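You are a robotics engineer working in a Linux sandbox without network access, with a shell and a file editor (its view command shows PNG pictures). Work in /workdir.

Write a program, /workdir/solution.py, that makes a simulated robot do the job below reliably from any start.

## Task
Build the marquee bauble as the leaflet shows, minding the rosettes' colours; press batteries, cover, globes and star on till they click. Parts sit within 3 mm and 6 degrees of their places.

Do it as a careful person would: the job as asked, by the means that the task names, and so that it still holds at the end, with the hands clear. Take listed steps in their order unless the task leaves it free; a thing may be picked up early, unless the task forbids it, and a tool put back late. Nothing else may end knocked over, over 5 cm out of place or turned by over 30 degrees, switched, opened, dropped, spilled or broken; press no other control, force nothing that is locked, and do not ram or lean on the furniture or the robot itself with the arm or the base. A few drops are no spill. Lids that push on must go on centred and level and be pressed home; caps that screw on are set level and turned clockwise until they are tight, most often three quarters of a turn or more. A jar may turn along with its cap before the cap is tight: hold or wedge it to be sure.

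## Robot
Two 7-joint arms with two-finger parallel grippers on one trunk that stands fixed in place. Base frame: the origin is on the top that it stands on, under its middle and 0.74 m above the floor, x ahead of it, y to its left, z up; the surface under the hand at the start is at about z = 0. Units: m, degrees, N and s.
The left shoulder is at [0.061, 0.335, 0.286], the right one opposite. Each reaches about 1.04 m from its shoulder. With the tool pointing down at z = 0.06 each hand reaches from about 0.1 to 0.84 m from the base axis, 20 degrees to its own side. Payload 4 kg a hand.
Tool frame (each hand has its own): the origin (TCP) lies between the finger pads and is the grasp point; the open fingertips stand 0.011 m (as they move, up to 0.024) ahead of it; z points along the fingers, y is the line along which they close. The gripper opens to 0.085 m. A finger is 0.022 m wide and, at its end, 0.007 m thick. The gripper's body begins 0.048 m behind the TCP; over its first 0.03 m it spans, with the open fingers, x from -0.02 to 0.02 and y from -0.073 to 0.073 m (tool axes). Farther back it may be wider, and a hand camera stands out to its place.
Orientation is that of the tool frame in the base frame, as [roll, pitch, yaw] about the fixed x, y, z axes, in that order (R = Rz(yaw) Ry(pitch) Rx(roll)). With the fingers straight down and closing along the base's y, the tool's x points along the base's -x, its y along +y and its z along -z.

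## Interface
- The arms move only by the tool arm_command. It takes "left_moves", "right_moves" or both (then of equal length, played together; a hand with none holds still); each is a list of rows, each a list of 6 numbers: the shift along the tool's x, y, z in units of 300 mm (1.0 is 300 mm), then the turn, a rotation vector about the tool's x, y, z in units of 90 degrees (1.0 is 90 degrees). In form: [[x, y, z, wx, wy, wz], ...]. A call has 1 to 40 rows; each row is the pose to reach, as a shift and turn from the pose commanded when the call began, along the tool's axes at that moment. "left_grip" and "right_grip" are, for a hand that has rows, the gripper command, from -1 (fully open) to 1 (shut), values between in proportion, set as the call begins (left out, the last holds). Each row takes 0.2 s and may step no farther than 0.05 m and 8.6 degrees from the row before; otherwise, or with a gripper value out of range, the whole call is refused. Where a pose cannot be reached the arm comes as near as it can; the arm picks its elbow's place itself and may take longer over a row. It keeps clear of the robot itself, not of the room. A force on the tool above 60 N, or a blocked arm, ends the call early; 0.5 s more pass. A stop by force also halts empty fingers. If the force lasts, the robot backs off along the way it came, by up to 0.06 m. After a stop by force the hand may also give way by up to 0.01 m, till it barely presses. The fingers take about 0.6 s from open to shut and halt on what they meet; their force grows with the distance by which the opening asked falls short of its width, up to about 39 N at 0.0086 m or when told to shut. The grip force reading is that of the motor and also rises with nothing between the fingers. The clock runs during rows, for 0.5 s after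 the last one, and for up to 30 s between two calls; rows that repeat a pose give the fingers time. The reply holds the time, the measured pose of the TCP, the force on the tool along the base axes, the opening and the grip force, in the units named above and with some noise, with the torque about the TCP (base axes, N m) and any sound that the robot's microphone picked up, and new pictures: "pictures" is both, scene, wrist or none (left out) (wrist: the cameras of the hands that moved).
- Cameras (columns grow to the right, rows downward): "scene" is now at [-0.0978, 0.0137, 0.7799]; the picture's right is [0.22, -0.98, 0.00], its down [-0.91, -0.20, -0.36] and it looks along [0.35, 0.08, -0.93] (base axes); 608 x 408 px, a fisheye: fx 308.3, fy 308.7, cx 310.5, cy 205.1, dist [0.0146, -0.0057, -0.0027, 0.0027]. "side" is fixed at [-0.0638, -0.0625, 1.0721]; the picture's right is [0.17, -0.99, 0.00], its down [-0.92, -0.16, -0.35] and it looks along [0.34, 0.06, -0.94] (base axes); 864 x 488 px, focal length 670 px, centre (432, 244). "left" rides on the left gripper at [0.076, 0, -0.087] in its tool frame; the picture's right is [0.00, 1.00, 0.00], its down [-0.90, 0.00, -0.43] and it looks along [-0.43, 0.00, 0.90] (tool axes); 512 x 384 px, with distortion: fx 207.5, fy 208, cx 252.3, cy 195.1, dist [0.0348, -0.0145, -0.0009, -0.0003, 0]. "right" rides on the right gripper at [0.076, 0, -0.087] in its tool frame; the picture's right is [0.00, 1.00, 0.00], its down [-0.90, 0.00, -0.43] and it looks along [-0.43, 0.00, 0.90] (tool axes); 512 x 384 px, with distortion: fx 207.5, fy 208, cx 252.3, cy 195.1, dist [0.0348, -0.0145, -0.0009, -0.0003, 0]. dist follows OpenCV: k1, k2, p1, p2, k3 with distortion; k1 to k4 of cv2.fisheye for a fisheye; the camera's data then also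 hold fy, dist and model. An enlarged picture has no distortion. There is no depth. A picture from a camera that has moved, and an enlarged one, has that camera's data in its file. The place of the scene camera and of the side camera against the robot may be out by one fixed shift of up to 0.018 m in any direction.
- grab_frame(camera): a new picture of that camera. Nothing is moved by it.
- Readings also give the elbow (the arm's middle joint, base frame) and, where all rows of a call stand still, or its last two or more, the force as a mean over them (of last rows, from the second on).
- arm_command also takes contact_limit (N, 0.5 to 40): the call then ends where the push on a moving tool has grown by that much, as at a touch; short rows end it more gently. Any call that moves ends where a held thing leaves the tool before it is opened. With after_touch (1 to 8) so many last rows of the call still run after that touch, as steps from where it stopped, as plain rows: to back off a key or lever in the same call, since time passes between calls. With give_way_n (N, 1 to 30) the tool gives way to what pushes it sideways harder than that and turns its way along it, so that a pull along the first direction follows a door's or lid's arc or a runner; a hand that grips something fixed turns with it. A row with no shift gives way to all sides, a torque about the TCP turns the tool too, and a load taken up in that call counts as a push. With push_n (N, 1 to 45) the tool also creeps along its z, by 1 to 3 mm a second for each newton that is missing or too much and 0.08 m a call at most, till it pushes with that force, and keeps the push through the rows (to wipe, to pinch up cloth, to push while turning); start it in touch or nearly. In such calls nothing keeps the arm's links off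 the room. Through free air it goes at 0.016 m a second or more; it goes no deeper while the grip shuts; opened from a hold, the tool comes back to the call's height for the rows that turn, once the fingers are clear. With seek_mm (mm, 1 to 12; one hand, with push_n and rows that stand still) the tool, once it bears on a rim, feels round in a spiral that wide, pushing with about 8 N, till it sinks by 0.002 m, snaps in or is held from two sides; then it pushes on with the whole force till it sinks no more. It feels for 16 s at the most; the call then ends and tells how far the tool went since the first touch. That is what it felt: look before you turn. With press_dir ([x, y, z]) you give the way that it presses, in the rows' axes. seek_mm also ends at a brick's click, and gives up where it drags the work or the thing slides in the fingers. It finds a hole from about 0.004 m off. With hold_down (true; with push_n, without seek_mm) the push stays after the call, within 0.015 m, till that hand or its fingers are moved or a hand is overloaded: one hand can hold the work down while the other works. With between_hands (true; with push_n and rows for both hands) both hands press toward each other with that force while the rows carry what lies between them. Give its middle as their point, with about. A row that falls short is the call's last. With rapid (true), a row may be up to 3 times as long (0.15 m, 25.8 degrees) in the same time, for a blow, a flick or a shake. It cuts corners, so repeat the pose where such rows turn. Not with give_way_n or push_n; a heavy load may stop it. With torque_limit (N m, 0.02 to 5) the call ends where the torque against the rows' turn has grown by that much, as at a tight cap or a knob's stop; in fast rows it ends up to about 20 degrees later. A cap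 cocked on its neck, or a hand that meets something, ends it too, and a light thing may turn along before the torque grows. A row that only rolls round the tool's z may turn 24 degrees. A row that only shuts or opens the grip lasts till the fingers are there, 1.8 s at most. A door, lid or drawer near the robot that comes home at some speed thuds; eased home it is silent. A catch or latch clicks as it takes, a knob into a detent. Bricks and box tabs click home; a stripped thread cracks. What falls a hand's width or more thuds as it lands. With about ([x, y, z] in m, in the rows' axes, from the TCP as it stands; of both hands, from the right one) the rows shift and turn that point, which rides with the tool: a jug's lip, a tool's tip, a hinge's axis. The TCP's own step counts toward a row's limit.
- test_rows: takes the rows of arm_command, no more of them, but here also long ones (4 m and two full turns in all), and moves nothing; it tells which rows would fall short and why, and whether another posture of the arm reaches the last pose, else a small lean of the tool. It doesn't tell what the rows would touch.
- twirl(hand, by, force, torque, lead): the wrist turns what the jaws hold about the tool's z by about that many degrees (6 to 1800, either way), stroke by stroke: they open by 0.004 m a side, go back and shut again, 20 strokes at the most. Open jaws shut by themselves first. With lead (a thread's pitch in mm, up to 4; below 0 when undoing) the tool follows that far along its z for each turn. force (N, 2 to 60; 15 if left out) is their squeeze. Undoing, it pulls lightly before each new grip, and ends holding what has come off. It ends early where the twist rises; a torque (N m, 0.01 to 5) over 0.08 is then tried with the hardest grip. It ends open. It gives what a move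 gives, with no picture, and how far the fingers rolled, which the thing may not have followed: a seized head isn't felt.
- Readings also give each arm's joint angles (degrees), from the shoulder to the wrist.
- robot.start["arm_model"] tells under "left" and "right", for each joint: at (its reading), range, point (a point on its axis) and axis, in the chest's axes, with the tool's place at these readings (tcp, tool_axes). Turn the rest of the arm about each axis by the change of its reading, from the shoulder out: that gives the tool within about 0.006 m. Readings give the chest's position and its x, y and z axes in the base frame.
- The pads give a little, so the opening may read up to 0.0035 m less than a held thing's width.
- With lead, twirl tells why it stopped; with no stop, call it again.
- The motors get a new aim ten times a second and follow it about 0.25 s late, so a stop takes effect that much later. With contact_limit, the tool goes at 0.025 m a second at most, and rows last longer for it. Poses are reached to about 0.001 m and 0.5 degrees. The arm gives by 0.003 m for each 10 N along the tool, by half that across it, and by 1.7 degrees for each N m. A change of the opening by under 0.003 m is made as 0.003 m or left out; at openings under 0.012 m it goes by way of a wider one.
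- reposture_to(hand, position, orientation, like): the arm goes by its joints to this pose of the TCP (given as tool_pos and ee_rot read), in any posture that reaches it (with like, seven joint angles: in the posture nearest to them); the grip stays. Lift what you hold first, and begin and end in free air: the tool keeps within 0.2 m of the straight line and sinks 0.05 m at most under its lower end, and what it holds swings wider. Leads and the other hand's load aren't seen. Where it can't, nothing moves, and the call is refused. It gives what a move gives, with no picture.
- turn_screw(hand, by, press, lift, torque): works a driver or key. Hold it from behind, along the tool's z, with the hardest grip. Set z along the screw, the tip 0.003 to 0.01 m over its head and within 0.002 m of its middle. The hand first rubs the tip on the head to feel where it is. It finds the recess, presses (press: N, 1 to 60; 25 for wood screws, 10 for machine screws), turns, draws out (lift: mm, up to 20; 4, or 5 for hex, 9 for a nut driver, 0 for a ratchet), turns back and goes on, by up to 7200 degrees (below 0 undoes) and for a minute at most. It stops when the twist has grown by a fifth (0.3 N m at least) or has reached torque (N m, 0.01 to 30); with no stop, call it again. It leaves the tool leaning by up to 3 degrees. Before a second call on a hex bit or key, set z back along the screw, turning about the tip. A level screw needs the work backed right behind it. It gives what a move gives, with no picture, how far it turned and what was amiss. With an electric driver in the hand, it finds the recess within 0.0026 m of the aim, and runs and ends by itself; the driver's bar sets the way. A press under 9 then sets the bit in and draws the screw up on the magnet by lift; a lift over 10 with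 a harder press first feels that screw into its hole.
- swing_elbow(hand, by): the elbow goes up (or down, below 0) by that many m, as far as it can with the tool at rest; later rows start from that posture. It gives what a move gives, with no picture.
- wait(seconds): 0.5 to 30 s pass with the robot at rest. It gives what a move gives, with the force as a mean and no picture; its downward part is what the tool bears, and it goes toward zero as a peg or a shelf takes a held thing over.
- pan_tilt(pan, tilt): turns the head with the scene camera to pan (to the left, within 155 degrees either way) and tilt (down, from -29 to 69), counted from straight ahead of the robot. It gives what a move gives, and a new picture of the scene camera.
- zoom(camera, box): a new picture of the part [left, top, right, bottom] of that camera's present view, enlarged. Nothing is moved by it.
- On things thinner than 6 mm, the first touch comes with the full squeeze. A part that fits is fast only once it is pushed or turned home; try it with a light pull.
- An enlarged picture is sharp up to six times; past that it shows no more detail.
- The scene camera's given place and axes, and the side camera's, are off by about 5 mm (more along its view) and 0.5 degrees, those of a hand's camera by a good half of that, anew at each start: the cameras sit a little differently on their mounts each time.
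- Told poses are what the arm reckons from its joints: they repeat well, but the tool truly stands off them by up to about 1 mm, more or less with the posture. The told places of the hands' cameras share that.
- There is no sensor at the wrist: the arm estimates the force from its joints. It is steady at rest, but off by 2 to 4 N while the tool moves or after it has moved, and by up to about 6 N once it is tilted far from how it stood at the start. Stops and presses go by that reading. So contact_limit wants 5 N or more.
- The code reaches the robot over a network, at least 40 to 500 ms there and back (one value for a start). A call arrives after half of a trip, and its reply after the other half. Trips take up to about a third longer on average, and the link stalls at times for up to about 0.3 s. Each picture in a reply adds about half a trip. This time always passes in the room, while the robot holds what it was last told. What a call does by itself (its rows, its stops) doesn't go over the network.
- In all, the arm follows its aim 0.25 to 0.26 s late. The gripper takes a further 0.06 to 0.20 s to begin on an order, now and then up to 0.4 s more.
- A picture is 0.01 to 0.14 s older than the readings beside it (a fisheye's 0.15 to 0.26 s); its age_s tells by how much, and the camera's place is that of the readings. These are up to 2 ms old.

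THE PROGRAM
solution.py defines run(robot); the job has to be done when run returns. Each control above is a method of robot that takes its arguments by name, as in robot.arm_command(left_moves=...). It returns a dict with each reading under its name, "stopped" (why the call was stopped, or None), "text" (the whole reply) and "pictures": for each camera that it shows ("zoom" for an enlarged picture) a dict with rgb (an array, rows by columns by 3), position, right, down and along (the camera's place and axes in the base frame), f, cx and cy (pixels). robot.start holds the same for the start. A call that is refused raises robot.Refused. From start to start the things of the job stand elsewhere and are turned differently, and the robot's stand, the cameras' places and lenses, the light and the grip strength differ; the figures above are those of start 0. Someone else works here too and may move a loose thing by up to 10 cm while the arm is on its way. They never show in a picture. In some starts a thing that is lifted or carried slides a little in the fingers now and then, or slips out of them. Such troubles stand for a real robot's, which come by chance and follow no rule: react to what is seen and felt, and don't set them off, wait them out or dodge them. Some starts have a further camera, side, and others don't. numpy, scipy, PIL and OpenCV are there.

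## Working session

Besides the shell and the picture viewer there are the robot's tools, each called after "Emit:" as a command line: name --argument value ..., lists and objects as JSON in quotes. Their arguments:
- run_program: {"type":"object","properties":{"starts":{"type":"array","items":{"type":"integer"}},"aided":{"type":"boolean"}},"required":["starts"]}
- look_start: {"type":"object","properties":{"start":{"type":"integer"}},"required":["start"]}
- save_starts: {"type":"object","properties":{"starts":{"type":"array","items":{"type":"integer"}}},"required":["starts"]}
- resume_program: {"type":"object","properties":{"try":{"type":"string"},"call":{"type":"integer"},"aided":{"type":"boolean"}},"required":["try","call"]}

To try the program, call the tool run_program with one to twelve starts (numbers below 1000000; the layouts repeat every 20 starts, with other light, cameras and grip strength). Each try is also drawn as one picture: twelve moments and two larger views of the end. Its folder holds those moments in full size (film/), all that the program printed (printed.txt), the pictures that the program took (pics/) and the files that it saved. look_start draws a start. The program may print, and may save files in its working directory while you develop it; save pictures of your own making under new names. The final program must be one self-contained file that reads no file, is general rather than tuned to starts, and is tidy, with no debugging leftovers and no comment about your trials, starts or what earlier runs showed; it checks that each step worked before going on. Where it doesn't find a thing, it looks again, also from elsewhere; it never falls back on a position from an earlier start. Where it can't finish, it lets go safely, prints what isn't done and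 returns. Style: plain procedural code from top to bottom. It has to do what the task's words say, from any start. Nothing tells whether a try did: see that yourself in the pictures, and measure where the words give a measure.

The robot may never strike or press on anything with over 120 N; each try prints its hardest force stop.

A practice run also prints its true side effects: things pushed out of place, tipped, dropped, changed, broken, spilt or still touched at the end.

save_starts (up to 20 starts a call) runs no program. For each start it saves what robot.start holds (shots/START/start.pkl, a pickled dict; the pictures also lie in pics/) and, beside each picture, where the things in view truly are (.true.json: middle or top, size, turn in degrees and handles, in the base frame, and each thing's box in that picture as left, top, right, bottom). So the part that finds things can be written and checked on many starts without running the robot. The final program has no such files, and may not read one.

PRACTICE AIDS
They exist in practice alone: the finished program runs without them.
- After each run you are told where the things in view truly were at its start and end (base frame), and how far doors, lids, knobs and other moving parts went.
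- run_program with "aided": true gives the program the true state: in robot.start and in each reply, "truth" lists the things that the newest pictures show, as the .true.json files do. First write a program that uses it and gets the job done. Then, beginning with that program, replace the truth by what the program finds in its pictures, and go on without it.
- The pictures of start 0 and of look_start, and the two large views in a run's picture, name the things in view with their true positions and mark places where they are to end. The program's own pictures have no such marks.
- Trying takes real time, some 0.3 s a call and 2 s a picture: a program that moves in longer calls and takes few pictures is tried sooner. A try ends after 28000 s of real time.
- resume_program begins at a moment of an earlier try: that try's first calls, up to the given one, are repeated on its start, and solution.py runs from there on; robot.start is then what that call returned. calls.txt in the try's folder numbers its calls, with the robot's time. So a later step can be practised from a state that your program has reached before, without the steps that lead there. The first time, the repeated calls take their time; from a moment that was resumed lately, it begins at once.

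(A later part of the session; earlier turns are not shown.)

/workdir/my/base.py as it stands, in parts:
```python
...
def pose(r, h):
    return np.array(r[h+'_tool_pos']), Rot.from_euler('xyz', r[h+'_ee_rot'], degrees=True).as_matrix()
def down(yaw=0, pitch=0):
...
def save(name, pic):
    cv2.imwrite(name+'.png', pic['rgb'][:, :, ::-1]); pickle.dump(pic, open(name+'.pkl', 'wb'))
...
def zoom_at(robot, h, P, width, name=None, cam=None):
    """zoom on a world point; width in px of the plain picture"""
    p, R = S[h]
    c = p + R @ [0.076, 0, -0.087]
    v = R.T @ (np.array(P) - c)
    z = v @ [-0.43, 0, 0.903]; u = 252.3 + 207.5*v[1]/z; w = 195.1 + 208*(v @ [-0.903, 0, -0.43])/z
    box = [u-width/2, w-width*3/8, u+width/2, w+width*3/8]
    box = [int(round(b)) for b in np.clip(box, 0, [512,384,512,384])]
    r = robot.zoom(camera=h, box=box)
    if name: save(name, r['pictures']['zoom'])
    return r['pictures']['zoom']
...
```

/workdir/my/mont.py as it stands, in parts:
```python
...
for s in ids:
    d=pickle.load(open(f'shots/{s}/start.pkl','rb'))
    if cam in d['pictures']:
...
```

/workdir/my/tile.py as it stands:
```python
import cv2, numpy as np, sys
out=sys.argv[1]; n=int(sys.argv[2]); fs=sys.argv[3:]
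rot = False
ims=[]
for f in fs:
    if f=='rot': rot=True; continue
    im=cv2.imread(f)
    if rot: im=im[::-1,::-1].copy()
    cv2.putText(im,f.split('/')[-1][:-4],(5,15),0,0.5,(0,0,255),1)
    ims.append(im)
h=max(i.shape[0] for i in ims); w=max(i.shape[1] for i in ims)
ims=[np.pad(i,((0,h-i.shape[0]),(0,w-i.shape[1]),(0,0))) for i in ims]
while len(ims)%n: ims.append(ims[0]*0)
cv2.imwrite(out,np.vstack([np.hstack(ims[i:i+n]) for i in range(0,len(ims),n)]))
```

View /workdir/my/t1.png

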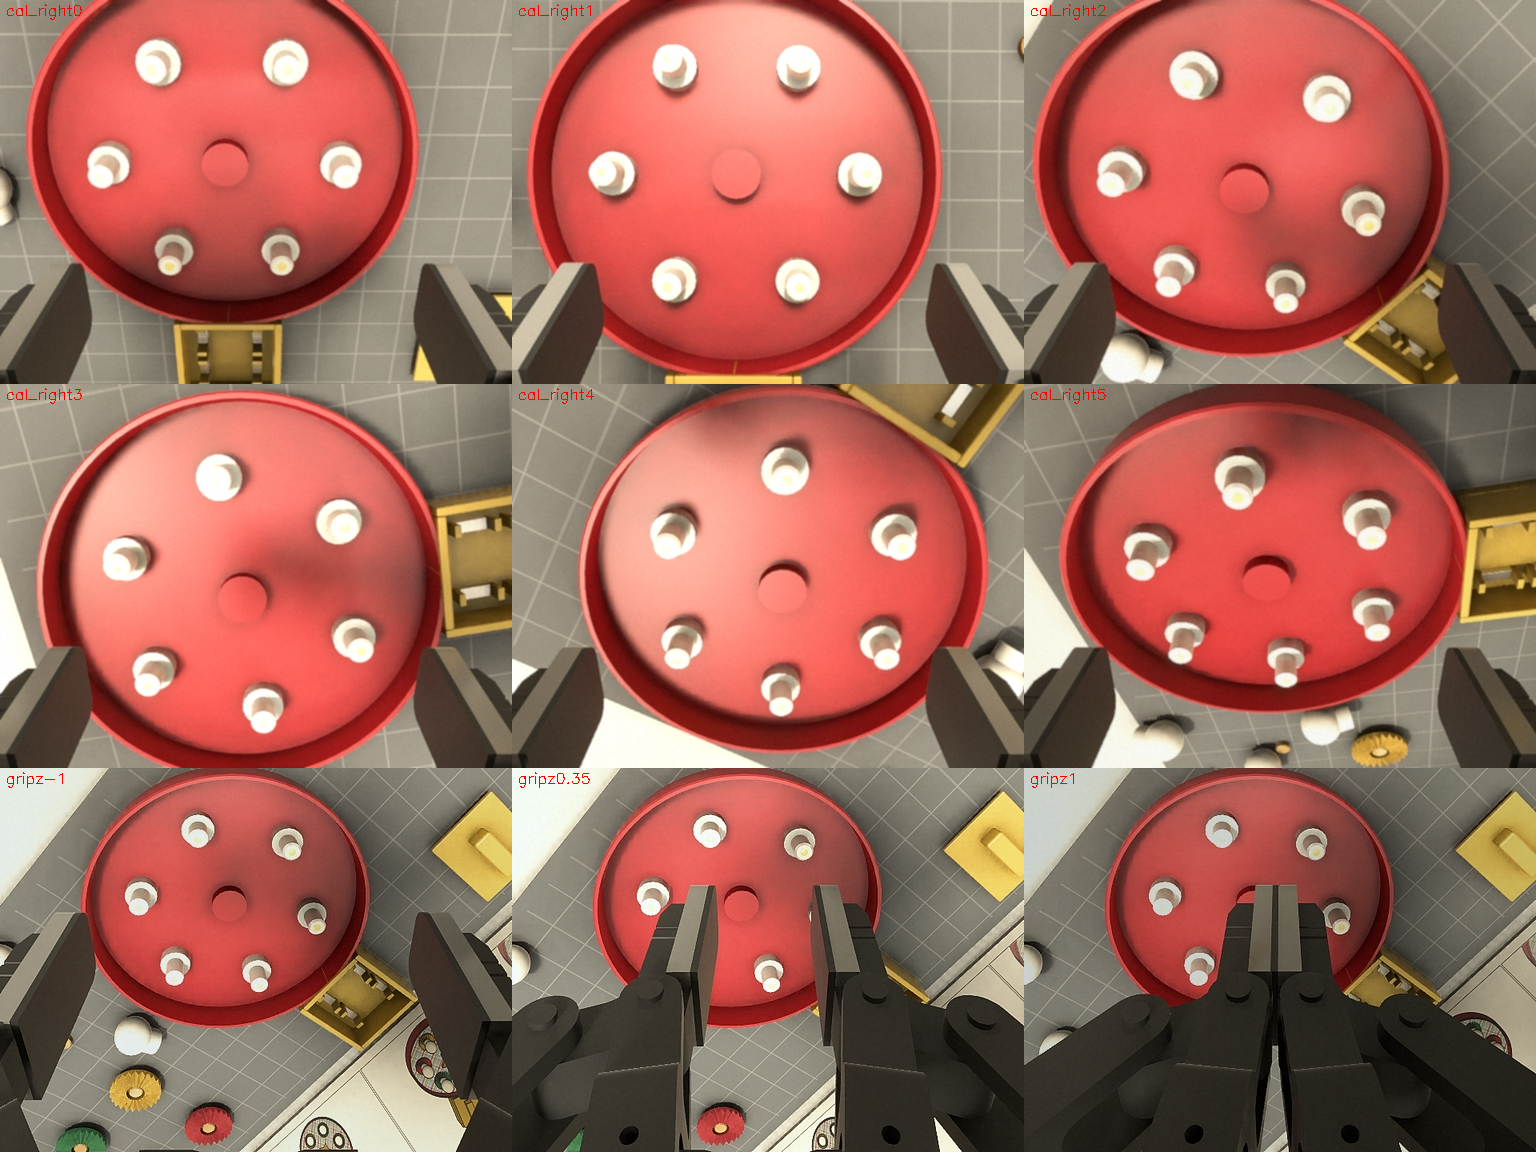

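```bash
cd /workdir; cat > my/geo.py <<'E'
import numpy as np, cv2, pickle
from scipy.spatial.transform import Rotation as Rot
from scipy.optimize import least_squares
from scipy.ndimage import map_coordinates, gaussian_filter
def load(f): return pickle.load(open(f+'.pkl','rb'))
def axes(p):
    A=np.array([p['right'],p['down'],p['along']]).T
    U,_,V=np.linalg.svd(A); return U@V
def corr(p,c):
    A=axes(p); q=dict(p); q['position']=p['position']+A@c[:3]; B=A@Rot.from_rotvec(c[3:6]).as_matrix()
    q['right'],q['down'],q['along']=B.T
    if len(c)>6: q['f']=p['f']*(1+c[6])
    return q
def proj(p,P):
    v=(np.asarray(P)-p['position'])@axes(p)
    return v[...,:2]/v[...,2:]*p['f']+[p['cx'],p['cy']]
def ray(p,uv):
    uv=np.asarray(uv,float); d=np.concatenate([(uv-[p['cx'],p['cy']])/p['f'],np.ones(uv.shape[:-1]+(1,))],-1)@axes(p).T
    return d/np.linalg.norm(d,axis=-1,keepdims=True)
def onplane(p,uv,z):
    d=ray(p,uv); return p['position']+d*((z-p['position'][2])/d[...,2:])
def ortho(p,z,x,y,half,res):
    g=np.arange(-half,half,res)
    X,Y=np.meshgrid(x-g,y-g,indexing='ij')
    uv=proj(p,np.stack([X,Y,X*0+z],-1)).astype(np.float32)
    return cv2.remap(p['rgb'],uv[...,0],uv[...,1],cv2.INTER_CUBIC)
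def tri(obs):
    M=np.zeros((3,3)); b=np.zeros(3)
    for p,uv in obs:
        d=ray(p,uv); N=np.eye(3)-np.outer(d,d); M+=N; b+=N@p['position']
    P=np.linalg.solve(M,b); return P,[np.round(proj(p,P)-uv,1) for p,uv in obs]
def ridge_pts(p):
    im=p['rgb'].astype(np.float32); g=im.mean(2); s=max(1.0,p['f']/np.linalg.norm(p['position'][2])*0.0004)
    b=gaussian_filter(g,s); gy,gx=np.gradient(b); gyy,gyx=np.gradient(gy); gxy,gxx=np.gradient(gx)
    l=(gxx+gyy)/2-np.sqrt(((gxx-gyy)/2)**2+gxy**2); th=0.5*np.arctan2(2*gxy,gxx-gyy)+np.pi/2
    nx,ny=np.cos(th),np.sin(th); t=-(gx*nx+gy*ny)/np.minimum(l,-1e-6)
    sm=gaussian_filter(im,(3*s,3*s,0)); sat=(sm.max(2)-sm.min(2))/(sm.max(2)+1)
    bad=cv2.dilate(((sat>0.3)|(b>200)|(b<45)).astype(np.uint8),np.ones((int(6*s)|1,)*2))
    m=(l*s*s<-1.5)&(abs(t)<0.5)&(bad==0); m[:4]=m[-4:]=0; m[:,:4]=m[:,-4:]=0
    v,u=np.nonzero(m); return np.c_[u+t[m]*nx[m],v+t[m]*ny[m]]
E
cat > my/cal0.py <<'E'
import sys; sys.path.insert(0,'my')
from geo import *
for h,n in (('right',6),('left',6)):
    ps=[load(f'runs/004_start0/cal_{h}{i}') for i in range(n)]
    pts=[ridge_pts(p) for p in ps]
    for p,u in zip(ps,pts):
        P=onplane(p,u,0.006)
        ph=[np.angle(np.exp(2j*np.pi*P[:,k]/0.025).sum())/2/np.pi*25 for k in (0,1)]
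        print(h,len(u),np.round(ph,2))
    def res(x,only=None):
        out=[]
        for i,(p,u) in enumerate(zip(ps,pts)):
            P=onplane(corr(p,x[:7]),u,0.006)
            d=((P[:,:2]-x[7:9]+0.0125)%0.025-0.0125)
            out.append(np.where(abs(d[:,0])<abs(d[:,1]),d[:,0],d[:,1])*1000)
        return np.concatenate(out) if only is None else out
    best=None
    for gx in (0,0.005,0.01,0.015,0.02):
      for gy in (0,0.0125):
        x=np.zeros(9); x[7]=gx; x[8]=gy
        for sc in (2,0.5): x=least_squares(res,x,loss='cauchy',f_scale=sc,x_scale=0.001).x
        c=np.median(abs(res(x)))
        if best is None or c<best[0]: best=(c,x)
    c,x=best
    print(h,c,np.round(x[:3]*1000,2),np.round(np.degrees(x[3:6]),2),x[6],x[7:]*1000,[np.round(np.median(abs(r)),2) for r in res(x,1)])
    np.save(f'my/cal0_{h}.npy',x)
E
time python3 my/cal0.py
```

```text
right 2319 [ 11.8  -10.27]
right 1673 [-11.97  -9.42]
right 1417 [11.22 -9.4 ]
right 1128 [12.44 -7.5 ]
right 1361 [-11.61  -7.15]
right 1476 [12.13 -6.68]
right 0.20015489927806274 [ 0.5   0.59 -2.12] [-0.07  0.21 -0.08] 0.0030925716912712205 [13.25360263 -8.43383337] [np.float64(0.17), np.float64(0.4), np.float64(0.18), np.float64(0.24), np.float64(0.15), np.float64(0.15)]
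left 2460 [-8.72 -9.3 ]
left 1618 [-9.26 -9.44]
left 1413 [-10.28 -11.61]
left 1128 [ 11.64 -10.02]
left 1008 [ 12.11 -10.28]
left 1674 [-10.21 -12.04]
left 0.15597845859407697 [ 0.72 -2.27 -0.5 ] [0.02 0.15 0.03] 0.006583331326159248 [-11.50068556  -8.69999033] [np.float64(0.16), np.float64(0.25), np.float64(0.21), np.float64(0.14), np.float64(0.07), np.float64(0.11)]
real	0m6.732s
user	0m11.744s
sys	0m0.237s
```

```bash
cd /workdir; cat > my/m1.py <<'E'
import sys; sys.path.insert(0,'my')
from geo import *
np.set_printoptions(suppress=True,precision=1)
cr=np.load('my/cal0_right.npy')[:7]; cl=np.load('my/cal0_left.npy')[:7]
L=lambda n,c=cr: corr(load('runs/003_start0/'+n),c)
f=lambda u,v:(511-u,383-v)
def T(name,a,pa,b,pb):
    P,e=tri([(a,f(*pa)),(b,f(*pb))]); print(name,P*1000,e); return P
def Z(name,a,pts,z): print(name,[onplane(a,f(*q),z)[:2]*1000 for q in pts])
a,b=L('box_top'),L('box_obl')
P=T('box far left top',a,(168,13),b,(181,37))
Z('box outer',b,[(181,37),(162,316),(485,36)],P[2]); Z('box inner',a,[(191,29),(189,368),(489,30),(488,369)],P[2])
for n,pa,pb in [('tab1',(246,83),(249,107)),('tab2',(245,181),(250,175)),('tab3',(245,219),(250,203)),('tab4',(244,317),(250,283)),('tabr',(424,84),(417,106)),('pad',(246,98),(250,140)),('floor corner',(195,48),(203,119))]: T(n,a,pa,b,pb)
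a,b=L('tray_top'),L('tray_obl')
P=T('led',a,(170,194),b,(153,122)); Z('post w',a,[(138,192),(203,192)],P[2]-0.002);Z('post top w',a,[(143,194),(197,194)],P[2])
P=T('flange',a,(177,161),b,(161,168)); Z('flange w',a,[(122,161),(231,161)],P[2])
T('flange foot',a,(180,148),b,(160,186))
a,b=L('ros_top'),L('ros_obl')
P=T('peg',a,(1286-1024,562-384),b,(266,961-768)); Z('peg',a,[(1252-1024,178),(1320-1024,178)],P[2]); Z('ros',a,[(1164-1024,178),(1408-1024,178),(1243-1024,178),(1329-1024,178)],0.018)
a,b=L('globe_top2'),L('globe_obl2')
P=T('gpeg',a,(1226-1024,839-768),b,(701-512,79)); Z('gpeg',a,[(1196-1024,71),(1257-1024,71)],P[2])
P=T('globe',a,(1269-1024,960-768),b,(762-512,191)); Z('globe',a,[(1269-1024,870-768),(1269-1024,1050-768)],P[2])
a,b=L('globe_top'),L('globe_obl')
P=T('globe',a,(778-512,976-768),b,(267,211)); Z('globe',a,[(693-512,208),(863-512,208)],P[2]); Z('neck',a,[(727-512,855-768),(838-512,857-768),(724-512,910-768)],0.016)
a,b=L('ins_top',cl),L('ins_obl',cl)
T('knob',a,(1281-1024,187),b,(257,557-384))
for pa,pb in [((1325,68),(300,492)),((1203,93),(180,516)),((1163,210),(121,612)),((1242,305),(206,708)),((1365,284),(367,674)),((1409,164),(396,557))]: T('hole',a,(pa[0]-1024,pa[1]),b,(pb[0],pb[1]-384))
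a,b=L('bat_top',cl),L('bat_obl',cl)
T('stop',a,(1167-1024,623-384),b,(647-512,995-768)); T('stop',a,(1413-1024,623-384),b,(906-512,995-768)); Z('bat',a,[(1141-1024,178),(1441-1024,178),(1448-1024,178),(266,519-384),(266,604-384),(143,511-384)],0.013)
a,b=L('star_obl',cl),L('star_top',cl)
for pa,pb in [((1246,839),(172,1225)),((1411,905),(387,1325)),((1132,975),(33,1443)),((1313,908),(264,1332)),((1220,933),(147,1371)),((1367,988),(345,1468))]: T('star',a,(pa[0]-1024,pa[1]-768),b,(pb[0],pb[1]-1152))
T('star under',a,(1243,820)-np.array([1024,768]),b,(172,1222-1152))
a=L('cover_obl'); Z('cover',a,[(1141-1024,60),(1430-1024,61),(1217-1024,130),(1285-1024,130),(1215-1024,340),(1282-1024,341)],0.02)
E
python3 my/m1.py
```

```text
box far left top [511.1  16.3  30.5] [array([-1.3,  0. ]), array([1.1, 0.1])]
box outer [array([511.1,  16.1]), array([444. ,  16.1]), array([511.1, -44.9])]
box inner [array([508.3,  12.4]), array([447.7,  12.5]), array([508.3, -40.8]), array([447.8, -40.9])]
tab1 [499.5   2.5  22.2] [array([-0.5, -0. ]), array([0.5, 0. ])]
tab2 [481.2   2.5  22.4] [array([-1.4, -0. ]), array([1.4, 0. ])]
tab3 [474.2   2.4  22.6] [array([-1.4, -0. ]), array([1.4, 0. ])]
tab4 [456.    2.5  22.8] [array([-1.8, -0. ]), array([1.9, 0. ])]
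tabr [499.4 -30.8  22.4] [array([-1.5, -0.1]), array([ 1.4, -0.1])]
pad [497.4   2.5  14.9] [array([-1.1, -0. ]), array([1.1, 0. ])]
floor corner [507.6  12.6  10.7] [array([-1.4, -0. ]), array([1.3, 0. ])]
led [403.7  15.2  32.9] [array([-1. ,  0.1]), array([1.4, 0. ])]
post w [array([403.2,  21.3]), array([403.3,   9.7])]
post top w [array([403.7,  20.2]), array([403.8,  10.6])]
flange [403.5  15.3  16.4] [array([-0.8,  0. ]), array([1.1, 0. ])]
flange w [array([403.4,  26. ]), array([403.5,   5.1])]
flange foot [403.4  15.6   9.1] [array([ 0.9, -0. ]), array([-1.2, -0. ])]
peg [ 401.  -189.7   16.3] [array([-0.7, -0. ]), array([0.7, 0. ])]
peg [array([ 401., -184.]), array([ 401. , -195.1])]
ros [array([ 401. , -169.8]), array([ 400.9, -209.3]), array([ 401. , -182.6]), array([ 400.9, -196.5])]
gpeg [ 332.  -184.5   10.4] [array([-1.2,  0. ]), array([1.5, 0. ])]
gpeg [array([ 332. , -179.3]), array([ 332. , -189.5])]
globe [ 315.3 -191.8   18.8] [array([-2.7, -0.1]), array([3.7, 0.1])]
globe [array([ 329.7, -191.4]), array([ 301. , -191.4])]
globe [ 364.4 -142.1   18.5] [array([-1.4,  0.2]), array([1.6, 0.1])]
globe [array([ 364.4, -128.1]), array([ 364.3, -155.6])]
neck [array([ 383.7, -133. ]), array([ 383.3, -151.1]), array([ 374.7, -132.5])]
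knob [438.9 363.1  28.3] [array([ 0., -0.]), array([-0.1,  0. ])]
hole [494.6 342.3  13.6] [array([-0.3, -0. ]), array([ 0.3, -0. ])]
hole [484.1 400.1   8. ] [array([-0.3,  0. ]), array([0.3, 0. ])]
hole [428.1 419.6   6.6] [array([-0.1,  0. ]), array([0.2, 0. ])]
hole [383.2 381.4  10. ] [array([-0.,  0.]), array([ 0., -0.])]
hole [394.  323.7  14.7] [array([-0.5, -0.1]), array([ 0.7, -0. ])]
hole [449.6 303.9  16.2] [array([-0.1, -0. ]), array([ 0.1, -0. ])]
stop [261.8 250.4  10.1] [array([ 0.6, -0. ]), array([-0.6, -0. ])]
stop [261.8 209.3  10.1] [array([0.7, 0. ]), array([-0.7,  0. ])]
bat [array([272. , 254.3]), array([272. , 204.9]), array([272. , 203.7]), array([279.1, 229.7]), array([265.1, 229.7]), array([280.4, 250. ])]
star [159.7 213.9  14.3] [array([0.5, 0. ]), array([-0.6, -0. ])]
star [149.  187.1  14.3] [array([-0., -0.]), array([0., 0.])]
star [137.3 232.3  13.8] [array([-0.,  0.]), array([ 0., -0.])]
star [148.3 202.9  13.9] [array([-0.3, -0. ]), array([0.3, 0. ])]
star [144.3 218.   14.1] [array([-0.1, -0. ]), array([0.1, 0. ])]
star [134.9 194.1  13.2] [array([0.4, 0.1]), array([-0.5, -0.1])]
star under [159.7 213.6   8.5] [array([-1.4, -0.1]), array([1.6, 0.1])]
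cover [array([503.5, 156.4]), array([503.5, 101.8]), array([490.4, 142. ]), array([490.4, 129.1]), array([450.9, 142.2]), array([450.7, 129.5])]
```

```bash
cd /workdir; cat > my/m2.py <<'E'
import sys; sys.path.insert(0,'my')
from geo import *
np.set_printoptions(suppress=True,precision=1)
cl=np.load('my/cal0_left.npy')[:7]
def tool(p):
    q=dict(p); q['position']=np.array([0.076,0,-0.087]); a=np.radians(25.4)
    q['right']=np.array([0,1.,0]); q['down']=np.array([-np.cos(a),0,-np.sin(a)]); q['along']=np.array([-np.sin(a),0,np.cos(a)]); return q
ims=[]
for g in ('-1','0','0.35','0.65','1'):
    p=corr(tool(load('runs/004_start0/gripz'+g)),cl)
    zs=np.arange(0.03,-0.05,-0.0002); ys=np.arange(-0.005,0.065,0.0002)
    Z,Y=np.meshgrid(zs,ys,indexing='ij'); uv=proj(p,np.stack([Z*0+0.011,Y,Z],-1)).astype(np.float32)
    im=cv2.remap(p['rgb'],uv[...,0],uv[...,1],cv2.INTER_CUBIC); im=(255*(im/255)**0.6).astype(np.uint8)
    for z in range(-40,31,10): v=int((30-z)*5); cv2.line(im,(0,v),(350,v),(0,255,0),1); cv2.putText(im,str(z),(320,v+12),0,.4,(0,0,255))
    for y in range(0,61,10): u=int((y+5)*5); cv2.line(im,(u,0),(u,400),(0,255,0),1)
    ims.append(im)
cv2.imwrite('my/t1.png',np.hstack(ims)[:,:,::-1])
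import json
d=pickle.load(open('shots/0/start.pkl','rb'))
p=d['pictures']['left']; print(np.degrees(np.arcsin(p['along'][0])), (p['position']-d['left_tool_pos'])*1000)
p=d['pictures']['right']; print(np.degrees(np.arcsin(p['along'][0])), (p['position']-d['right_tool_pos'])*1000)
for s in range(20):
    d=pickle.load(open(f'shots/{s}/start.pkl','rb'))
    for h in ('left','right'):
        p=d['pictures'][h]; R=Rot.from_euler('xyz',d[h+'_ee_rot'],degrees=True).as_matrix()
        print(np.round(R.T@(p['position']-d[h+'_tool_pos'])*1000,1),round(np.degrees(np.arcsin((R.T@p['along'])[0])),2),p['f'],p['cx'],p['cy'],end=' | ')
    print()
E
python3 my/m2.py
```

```text
25.43583307395584 [-76.5   0.4  87.3]
25.486600400037513 [-77.3   0.   85.5]
[ 76.5   0.4 -87.3] -25.44 207.5 252.3 195.1 | [ 77.3  -0.  -85.5] -25.49 207.5 252.3 195.1 | 
[ 76.5   0.2 -87. ] -25.48 207.5 252.3 195.1 | [ 76.9  -0.2 -86.1] -25.56 207.5 252.3 195.1 | 
[ 76.8   0.5 -87.2] -25.45 207.5 252.3 195.1 | [ 76.9   0.5 -85.7] -25.45 207.5 252.3 195.1 | 
[ 76.8  -0.1 -87.2] -25.54 207.5 252.3 195.1 | [ 77.   -0.7 -85.8] -25.52 207.5 252.3 195.1 | 
[ 76.6  -0.4 -87.2] -25.34 207.5 252.3 195.1 | [ 76.5  -0.7 -85.9] -25.42 207.5 252.3 195.1 | 
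[ 75.9   0.2 -87. ] -25.52 207.5 252.3 195.1 | [ 76.4   1.  -85.6] -25.55 207.5 252.3 195.1 | 
[ 74.5   0.4 -84.3] -25.44 207.5 252.3 195.1 | [ 76.7   0.6 -85.6] -25.46 207.5 252.3 195.1 | 
[ 75.8   0.2 -87.2] -25.43 207.5 252.3 195.1 | [ 76.3   0.7 -85.8] -25.42 207.5 252.3 195.1 | 
[ 76.2  -0.4 -87. ] -25.48 207.5 252.3 195.1 | [ 75.8  -0.6 -85.6] -25.47 207.5 252.3 195.1 | 
[ 77.3   0.1 -87.3] -25.61 207.5 252.3 195.1 | [ 76.7  -0.5 -85.7] -25.61 207.5 252.3 195.1 | 
[ 75.8   0.7 -87. ] -25.37 207.5 252.3 195.1 | [ 76.7   0.5 -86.2] -25.44 207.5 252.3 195.1 | 
[ 76.3  -0.1 -87.2] -25.53 207.5 252.3 195.1 | [ 76.    0.2 -85.9] -25.49 207.5 252.3 195.1 | 
[ 75.9  -0.2 -87.2] -25.51 207.5 252.3 195.1 | [ 75.4   0.2 -85.9] -25.47 207.5 252.3 195.1 | 
[ 75.4  -0.2 -87.2] -25.61 207.5 252.3 195.1 | [ 75.6  -0.  -85.6] -25.63 207.5 252.3 195.1 | 
[ 76.7  -0.1 -87.1] -25.5 207.5 252.3 195.1 | [ 76.6  -0.9 -85.8] -25.5 207.5 252.3 195.1 | 
[ 76.4  -0.4 -86.8] -25.51 207.5 252.3 195.1 | [ 75.8  -0.8 -85.7] -25.51 207.5 252.3 195.1 | 
[ 76.1  -0.2 -87.2] -25.52 207.5 252.3 195.1 | [ 75.7  -0.4 -85.8] -25.53 207.5 252.3 195.1 | 
[ 76.7  -0.2 -87.3] -25.42 207.5 252.3 195.1 | [ 76.5  -1.  -85.7] -25.43 207.5 252.3 195.1 | 
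[ 76.   -0.2 -87.1] -25.41 207.5 252.3 195.1 | [ 75.7  -0.4 -86. ] -25.38 207.5 252.3 195.1 | 
[ 76.3   0.6 -87.1] -25.46 207.5 252.3 195.1 | [ 76.9   0.6 -85.4] -25.56 207.5 252.3 195.1 | 
```

View /workdir/my/t1.png

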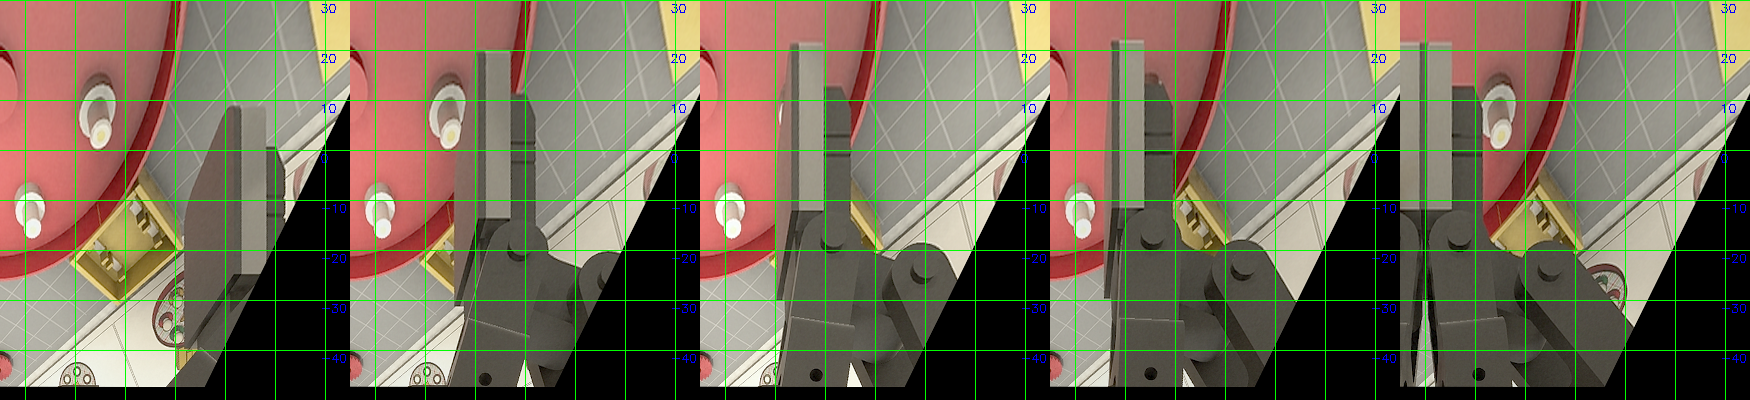

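```bash
cd /workdir; cat > my/base.py <<'E'
import numpy as np, cv2, pickle
from scipy.spatial.transform import Rotation as Rot
np.set_printoptions(suppress=True)
S = {}
def pose(r, h):
    return np.array(r[h+'_tool_pos']), Rot.from_euler('xyz', r[h+'_ee_rot'], degrees=True).as_matrix()
def down(yaw=0, pitch=0):
    return Rot.from_euler('z', yaw, degrees=True).as_matrix() @ Rot.from_euler('y', pitch, degrees=True).as_matrix() @ np.diag([-1., 1, -1])
def rows_to(h, p, R, step=0.04, ang=8.0):
    p0, R0 = S[h]
    d = R0.T @ (np.array(p) - p0); w = Rot.from_matrix(R0.T @ R).as_rotvec(degrees=True)
    n = int(max(1, np.ceil(np.linalg.norm(d)/step), np.ceil(np.linalg.norm(w)/ang)))
    return [list(map(float, np.r_[d*k/n/0.3, w*k/n/90])) for k in range(1, n+1)]
def rep(r,h,tag=''):
    extra=[l for l in r['text'].split('\n') if not l.startswith(('time_s','left_','right_','chest','head','left joints','right joints'))]
    print(f"{r['time_s']:.1f}",h[0],tag, np.array(r[h+'_tool_pos'])*1000, r[h+'_ee_rot'], 'F', r[h+'_ft_force'], 'op', r[h+'_opening'], r[h+'_grasp_force'], r['stopped'] or '', extra or '')
def go(robot, h, p, R=None, step=0.04, w=None, hold=2, tag='', quiet=False, **kw):
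    if R is None: R=S[h][1]
    rows = rows_to(h, p, R, step); rows+=[rows[-1]]*hold
    if w is not None: kw[h+'_grip']=float(np.clip(1-w/0.0425,-1,1))
    r = robot.arm_command(**{h+'_moves': rows}, **kw)
    S[h] = (np.array(p, float), R)
    if r['stopped'] or (hold and np.linalg.norm(r[h+'_ft_force'])<4): S[h] = pose(r, h)
    if not quiet: rep(r,h,tag)
    return r
def grip(robot,h,w,n=4,tag='grip'):
    r=robot.arm_command(**{h+'_moves':[[0]*6]*n,h+'_grip':float(np.clip(1-w/0.0425,-1,1))}); rep(r,h,tag); return r
def push(robot,h,f,n=10,tag='push',**kw):
    r=robot.arm_command(**{h+'_moves':[[0]*6]*n},push_n=f,**kw); rep(r,h,tag+str(f)); S[h]=pose(r,h); return r
def save(name, pic):
    cv2.imwrite(name+'.png', pic['rgb'][:, :, ::-1]); pickle.dump(pic, open(name+'.pkl', 'wb'))
def init(robot):
    for h in ('left', 'right'): S[h] = pose(robot.start, h)
def zoom_at(robot, h, P, width, name=None, cam=None):
    p, R = S[h]
    c = p + R @ [0.076, 0, -0.087]
    v = R.T @ (np.array(P) - c)
    z = v @ [-0.43, 0, 0.903]; u = 252.3 + 207.5*v[1]/z; w = 195.1 + 208*(v @ [-0.903, 0, -0.43])/z
    box = [u-width/2, w-width*3/8, u+width/2, w+width*3/8]
    box = [int(round(b)) for b in np.clip(box, 0, [512,384,512,384])]
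    r = robot.zoom(camera=h, box=box)
    if name: save(name, r['pictures']['zoom'])
    return r['pictures']['zoom']
def look(robot, h, P, dist, yaw=0, pitch=25.4, **kw):
    R = down(yaw, pitch)
    a = R @ [-0.43, 0, 0.903]
    c = np.array(P) - a*dist
    return go(robot, h, c - R @ [0.076, 0, -0.087], R, **kw)
def Ry(a): return Rot.from_euler('y',a,degrees=True).as_matrix()
E
cat my/base.py > solution.py; cat >> solution.py <<'E'
def run(robot):
    init(robot); h='left'
    for i,(y,x2,lean) in enumerate(((0.23,0.4903,0),(0.32,0.4651,5))):
        R=Ry(lean)@down(90); a=R[:,2]
        c=np.array([0.2725,y-0.0004,0.013])
        go(robot,h,c-a*0.12,R,w=0.03)
        go(robot,h,c-a*0.045,R)
        go(robot,h,c-a*0.0205,R,contact_limit=8)
        grip(robot,h,0)
        go(robot,h,c-a*0.10,R)
        zoom_at(robot,h,S[h][0]+a*0.02,150,f'b{i}_held')
        R=down(90)
        go(robot,h,[x2,-0.0142,0.10],R)
        go(robot,h,[x2,-0.0142,0.062],R)
        zoom_at(robot,h,[x2,-0.0142,0.03],150,f'b{i}_over')
        go(robot,h,[x2,-0.0142,0.035],R,step=0.004,contact_limit=6,tag='touch')
        go(robot,h,S[h][0],hold=0,tag='zero')
        for f in (8,15,25,35):
            r=push(robot,h,f)
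            if 'click' in r['text']: break
        zoom_at(robot,h,[x2,-0.0142,0.03],150,f'b{i}_in')
        go(robot,h,S[h][0],hold=0,tag='zero')
        grip(robot,h,0.018)
        go(robot,h,[x2,-0.0142,0.10],R)
        zoom_at(robot,h,[x2,-0.0142,0.03],150,f'b{i}_after')
    R=down(0)
    go(robot,h,[0.47,0.13,0.12],R,w=0.04)
    zoom_at(robot,h,[0.47,0.13,0.02],130,'cov0')
    go(robot,h,[0.47,0.13,0.12],down(90,-25),w=0.085)
    zoom_at(robot,h,[0.47,0.13,0.02],130,'cov1')
E
```

```text
(no output)
```

Emit:
run_program --starts '[0]'

```text
start 0: the program ran to its end; ended at 77 s after 44 calls; force stops 0; side effects: none; picture: runs/005_start0/film.png
truly, at the start (base frame, m): plaid insert middle [0.44, 0.363, 0.019], turned -140.0 degrees; paper rosette middle [0.477, -0.19, 0.016], turned -90.0 degrees; paper rosette middle [0.402, -0.265, 0.016], turned -90.0 degrees; paper rosette middle [0.477, -0.34, 0.016], turned -90.0 degrees; paper rosette middle [0.402, -0.34, 0.016], turned -90.0 degrees; paper rosette middle [0.477, -0.265, 0.016], turned -90.0 degrees; paper rosette middle [0.402, -0.19, 0.016], turned -90.0 degrees; light globe middle [0.368, -0.142, 0.019], turned 1.0 degrees; light globe middle [0.435, -0.438, 0.013], turned -112.0 degrees; light globe middle [0.252, -0.144, 0.019], turned -176.0 degrees; light globe middle [0.311, -0.408, 0.019], turned 171.0 degrees; light globe middle [0.302, -0.343, 0.019], turned -144.0 degrees; light globe middle [0.316, -0.195, 0.019], turned -78.0 degrees; glitter star middle [0.136, 0.206, 0.007], turned -148.0 degrees; battery middle [0.273, 0.32, 0.013], turned -90.0 degrees; battery middle [0.273, 0.23, 0.013], turned -90.0 degrees
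truly, at the end (base frame, m): plaid insert middle [0.44, 0.363, 0.019], turned -139.0 degrees; paper rosette middle [0.478, -0.19, 0.016], turned -90.0 degrees; paper rosette middle [0.403, -0.265, 0.016], turned -90.0 degrees; paper rosette middle [0.478, -0.34, 0.016], turned -90.0 degrees; paper rosette middle [0.403, -0.34, 0.016], turned -90.0 degrees; paper rosette middle [0.478, -0.265, 0.016], turned -90.0 degrees; paper rosette middle [0.403, -0.19, 0.016], turned -90.0 degrees; light globe middle [0.369, -0.147, 0.018], turned -61.0 degrees; light globe middle [0.435, -0.438, 0.013], turned -112.0 degrees; light globe middle [0.253, -0.149, 0.018], turned -114.0 degrees; light globe middle [0.308, -0.425, 0.013], turned -111.0 degrees; light globe middle [0.305, -0.347, 0.018], turned -82.0 degrees; light globe middle [0.312, -0.196, 0.018], turned -140.0 degrees; glitter star middle [0.136, 0.206, 0.007], turned -148.0 degrees; battery middle [0.466, -0.014, 0.03], turned -90.0 degrees; battery middle [0.492, -0.013, 0.029], turned -90.0 degrees
0.6 -14.4  49.7] [-179.7, 0.0, -90.0] F [-1.9, 3.2, 7.8] op 0.0144 39.2  
23.6 l push15 [490.8 -14.5  49.6] [-179.5, 0.0, -90.0] F [-4.3, 4.2, 16.0] op 0.0144 39.1  
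26.3 l push25 [491.  -15.1  49.3] [-179.0, 0.0, -89.9] F [-6.2, 6.4, 24.0] op 0.0144 38.6  
29.0 l push35 [491.7 -15.8  49.2] [-178.7, 0.0, -89.8] F [-9.6, 7.7, 34.0] op 0.0144 38.5  
30.3 l zero [492.  -16.1  49.2] [-178.7, 0.0, -89.8] F [-8.8, 7.3, 33.7] op 0.0144 38.3  
32.8 l grip [492.  -15.8  49.6] [-178.7, 0.0, -89.9] F [0.5, -0.3, 0.4] op 0.018 0.2  
34.4 l  [490.  -12.5  80.1] [178.5, -0.1, -89.9] F [1.3, -0.5, -0.3] op 0.018 0.0  
37.8 l  [283.6 319.8 133.7] [175.2, 0.4, -90.1] F [1.2, -1.9, -0.4] op 0.03 0.0  
39.4 l  [275.6 319.7  57.7] [174.8, -0.2, -90.2] F [0.2, -0.6, -0.5] op 0.03 0.0  
41.5 l  [274.8 319.9  33.1] [175.0, 0.1, -89.9] F [0.7, -1.0, 1.4] op 0.03 0.1  
43.5 l grip [274.9 319.9  33.2] [175.0, 0.1, -89.9] F [1.1, -1.1, 1.6] op 0.0144 39.3  
45.0 l  [280.9 318.7 113.2] [175.0, 0.1, -89.9] F [0.8, -0.2, -1.4] op 0.0144 39.2  
48.4 l  [465.5 -14.2 100.5] [180.0, -0.2, -89.9] F [0.2, 1.3, -0.4] op 0.0144 38.3  
49.8 l  [465.4 -13.8  62.6] [180.0, -0.2, -90.0] F [-0.6, 1.1, -0.7] op 0.0144 39.2  
51.8 l touch [465.6 -13.9  50.2] [180.0, -0.2, -89.9] F [1.7, -0.2, 2.0] op 0.0144 38.7 stopped in row 5 (left hand): the force on the tool changed by as much as was asked; the commanded pose now lies on the row's line, as far along as the tool got ["stopped in row 5 (left hand): the force on the tool changed by as much as was asked; the commanded pose now lies on the row's line, as far along as the tool got"]
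52.7 l zero [465.3 -14.   50.2] [180.0, -0.2, -90.0] F [0.8, -0.2, 1.8] op 0.0144 38.6  
55.4 l push8 [465.4 -14.   50.1] [179.8, -0.2, -90.0] F [-0.5, 1.0, 7.4] op 0.0144 39.1  
58.1 l push15 [465.5 -14.1  50. ] [179.7, -0.1, -90.0] F [-2.4, 3.0, 16.2] op 0.0144 38.9  
60.9 l push25 [465.7 -14.4  50. ] [179.8, -0.1, -90.1] F [-4.4, 5.0, 25.1] op 0.0144 39.3  
63.6 l push35 [465.9 -14.6  49.7] [179.8, -0.1, -90.1] F [-4.8, 5.9, 34.7] op 0.0144 38.5  
64.8 l zero [466.  -14.7  49.7] [179.8, -0.1, -90.1] F [-4.6, 5.8, 34.6] op 0.0144 38.8  
67.7 l grip [465.4 -14.4  50.2] [179.8, -0.1, -90.1] F [0.7, -0.8, 1.0] op 0.018 0.0  
69.2 l  [464.  -13.5  80.8] [-179.8, 0.5, -90.1] F [0.2, -0.4, -1.4] op 0.018 0.1  
73.1 l  [469.5 129.9 119.4] [-179.7, 0.1, -179.7] F [1.4, 0.2, 0.0] op 0.0399 0.1  
76.9 l  [470.6 129.7 119.5] [180.0, 25.1, -90.2] F [2.1, -0.2, -0.8] op 0.0852 0.1
```

```bash
cd /workdir; head -14 runs/005_start0/printed.txt | cut -c1-200; cd runs/005_start0; python3 ../../my/tile.py ../../my/t1.png 4 b0_held.png b0_over.png b0_in.png b0_after.png b1_in.png b1_after.png cov0.png cov1.png
```

```text
3.5 l  [272.9 229.4 133.8] [-179.9, 0.2, -90.2] F [0.7, -1.8, -0.6] op 0.03 0.0  
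5.0 l  [271.4 229.3  57.3] [179.7, -0.2, -90.0] F [0.7, 0.8, 0.9] op 0.03 0.2  
7.0 l  [273.8 229.5  33.5] [-179.9, -0.1, -90.0] F [0.8, 0.1, 0.8] op 0.03 0.0  
9.0 l grip [273.5 229.5  33.6] [-179.8, -0.1, -90.0] F [0.4, -0.5, 1.2] op 0.0144 38.9  
10.5 l  [272.2 229.5 113.3] [-179.8, -0.1, -90.0] F [0.9, -0.1, -1.5] op 0.0144 38.4  
13.8 l  [490.7 -13.5  98.3] [-180.0, 0.0, -90.0] F [0.0, -0.1, -0.6] op 0.0144 38.8  
15.1 l  [489.9 -13.9  62.5] [-180.0, 0.0, -90.0] F [-0.3, 0.2, -0.7] op 0.0144 39.1  
17.2 l touch [490.6 -14.3  49.8] [-180.0, 0.0, -90.0] F [0.6, 1.1, 1.3] op 0.0144 38.8 stopped in row 5 (left hand): the force on the tool changed by as much as was asked; the commanded pose now lies 
18.2 l zero [490.6 -14.3  49.8] [-180.0, 0.0, -90.0] F [0.6, 1.1, 0.8] op 0.0144 38.9  
20.9 l push8 [490.6 -14.4  49.7] [-179.7, 0.0, -90.0] F [-1.9, 3.2, 7.8] op 0.0144 39.2  
23.6 l push15 [490.8 -14.5  49.6] [-179.5, 0.0, -90.0] F [-4.3, 4.2, 16.0] op 0.0144 39.1  
26.3 l push25 [491.  -15.1  49.3] [-179.0, 0.0, -89.9] F [-6.2, 6.4, 24.0] op 0.0144 38.6  
29.0 l push35 [491.7 -15.8  49.2] [-178.7, 0.0, -89.8] F [-9.6, 7.7, 34.0] op 0.0144 38.5  
30.3 l zero [492.  -16.1  49.2] [-178.7, 0.0, -89.8] F [-8.8, 7.3, 33.7] op 0.0144 38.3  
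```

View /workdir/my/t1.png

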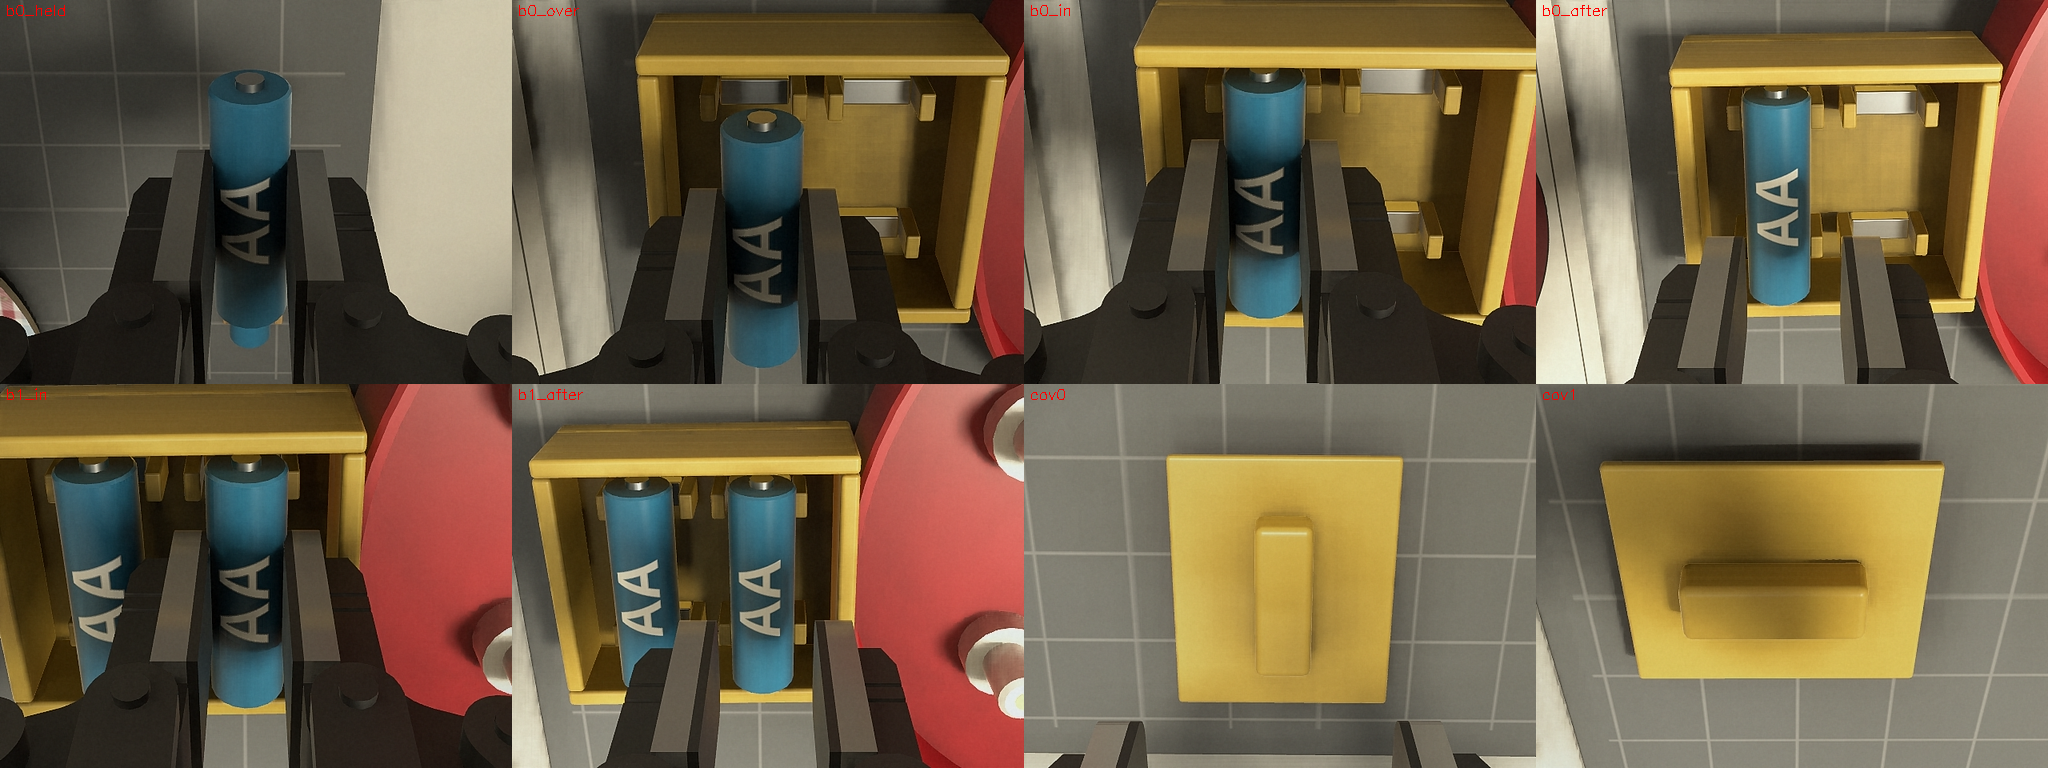

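```bash
cd /workdir; cat > my/m3.py <<'E'
import sys; sys.path.insert(0,'my')
from geo import *
np.set_printoptions(suppress=True,precision=1)
cl=np.load('my/cal0_left.npy')[:7]
L=lambda n: corr(load('runs/005_start0/'+n),cl)
def T(name,*obs):
    P,e=tri(list(zip(obs[::2],obs[1::2]))); print(name,P*1000,e); return P
a,b,c,d=L('b0_over'),L('b0_after'),L('b0_in'),L('b1_after')
T('wall corner',a,(636-512,56),c,(1135-1024,46),d,(529-512,460-384))
T('tab',a,(926-512,103),c,(1451-1024,102),b,(1932-1536,114))
ims=[]
for p in (a,b,d):
  for z in (0.0225,0.0295):
    im=ortho(p,z,0.478,-0.0142,0.036,0.00012)
    for x in (0.4903,0.4651): v=int((0.478+0.036-x)/0.00012); cv2.line(im,(0,v),(600,v),(255,0,0),1)
    ims.append(im)
cv2.imwrite('my/t1.png',np.vstack([np.hstack(ims[0::2]),np.hstack(ims[1::2])])[:,:,::-1])
E
python3 my/m3.py; cat runs/005_start0/calls.txt | tr '\n' ';'
```

```text
wall corner [514.1 -42.   22.8] [array([-3.1,  3.5]), array([ 3.3, -0.2]), array([ 0., -3.])]
tab [458.4 -32.4  23.5] [array([-2.9,  3.7]), array([ 2.6, -2. ]), array([ 0.4, -1.7])]
1 3.5 s arm_command;2 5.0 s arm_command;3 7.0 s arm_command;4 9.0 s arm_command;5 10.5 s arm_command;6 10.8 s zoom;7 13.8 s arm_command;8 15.1 s arm_command;9 15.3 s zoom;10 17.2 s arm_command;11 18.2 s arm_command;12 20.9 s arm_command;13 23.6 s arm_command;14 26.3 s arm_command;15 29.0 s arm_command;16 29.3 s zoom;17 30.3 s arm_command;18 32.8 s arm_command;19 34.4 s arm_command;20 34.6 s zoom;21 37.8 s arm_command;22 39.4 s arm_command;23 41.5 s arm_command;24 43.5 s arm_command;25 45.0 s arm_command;26 45.2 s zoom;27 48.4 s arm_command;28 49.8 s arm_command;29 50.0 s zoom;30 51.8 s arm_command;31 52.7 s arm_command;32 55.4 s arm_command;33 58.1 s arm_command;34 60.9 s arm_command;35 63.6 s arm_command;36 63.8 s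 zoom;37 64.8 s arm_command;38 67.7 s arm_command;39 69.2 s arm_command;40 69.4 s zoom;41 73.1 s arm_command;42 73.3 s zoom;43 76.9 s arm_command;44 77.2 s zoom;
```

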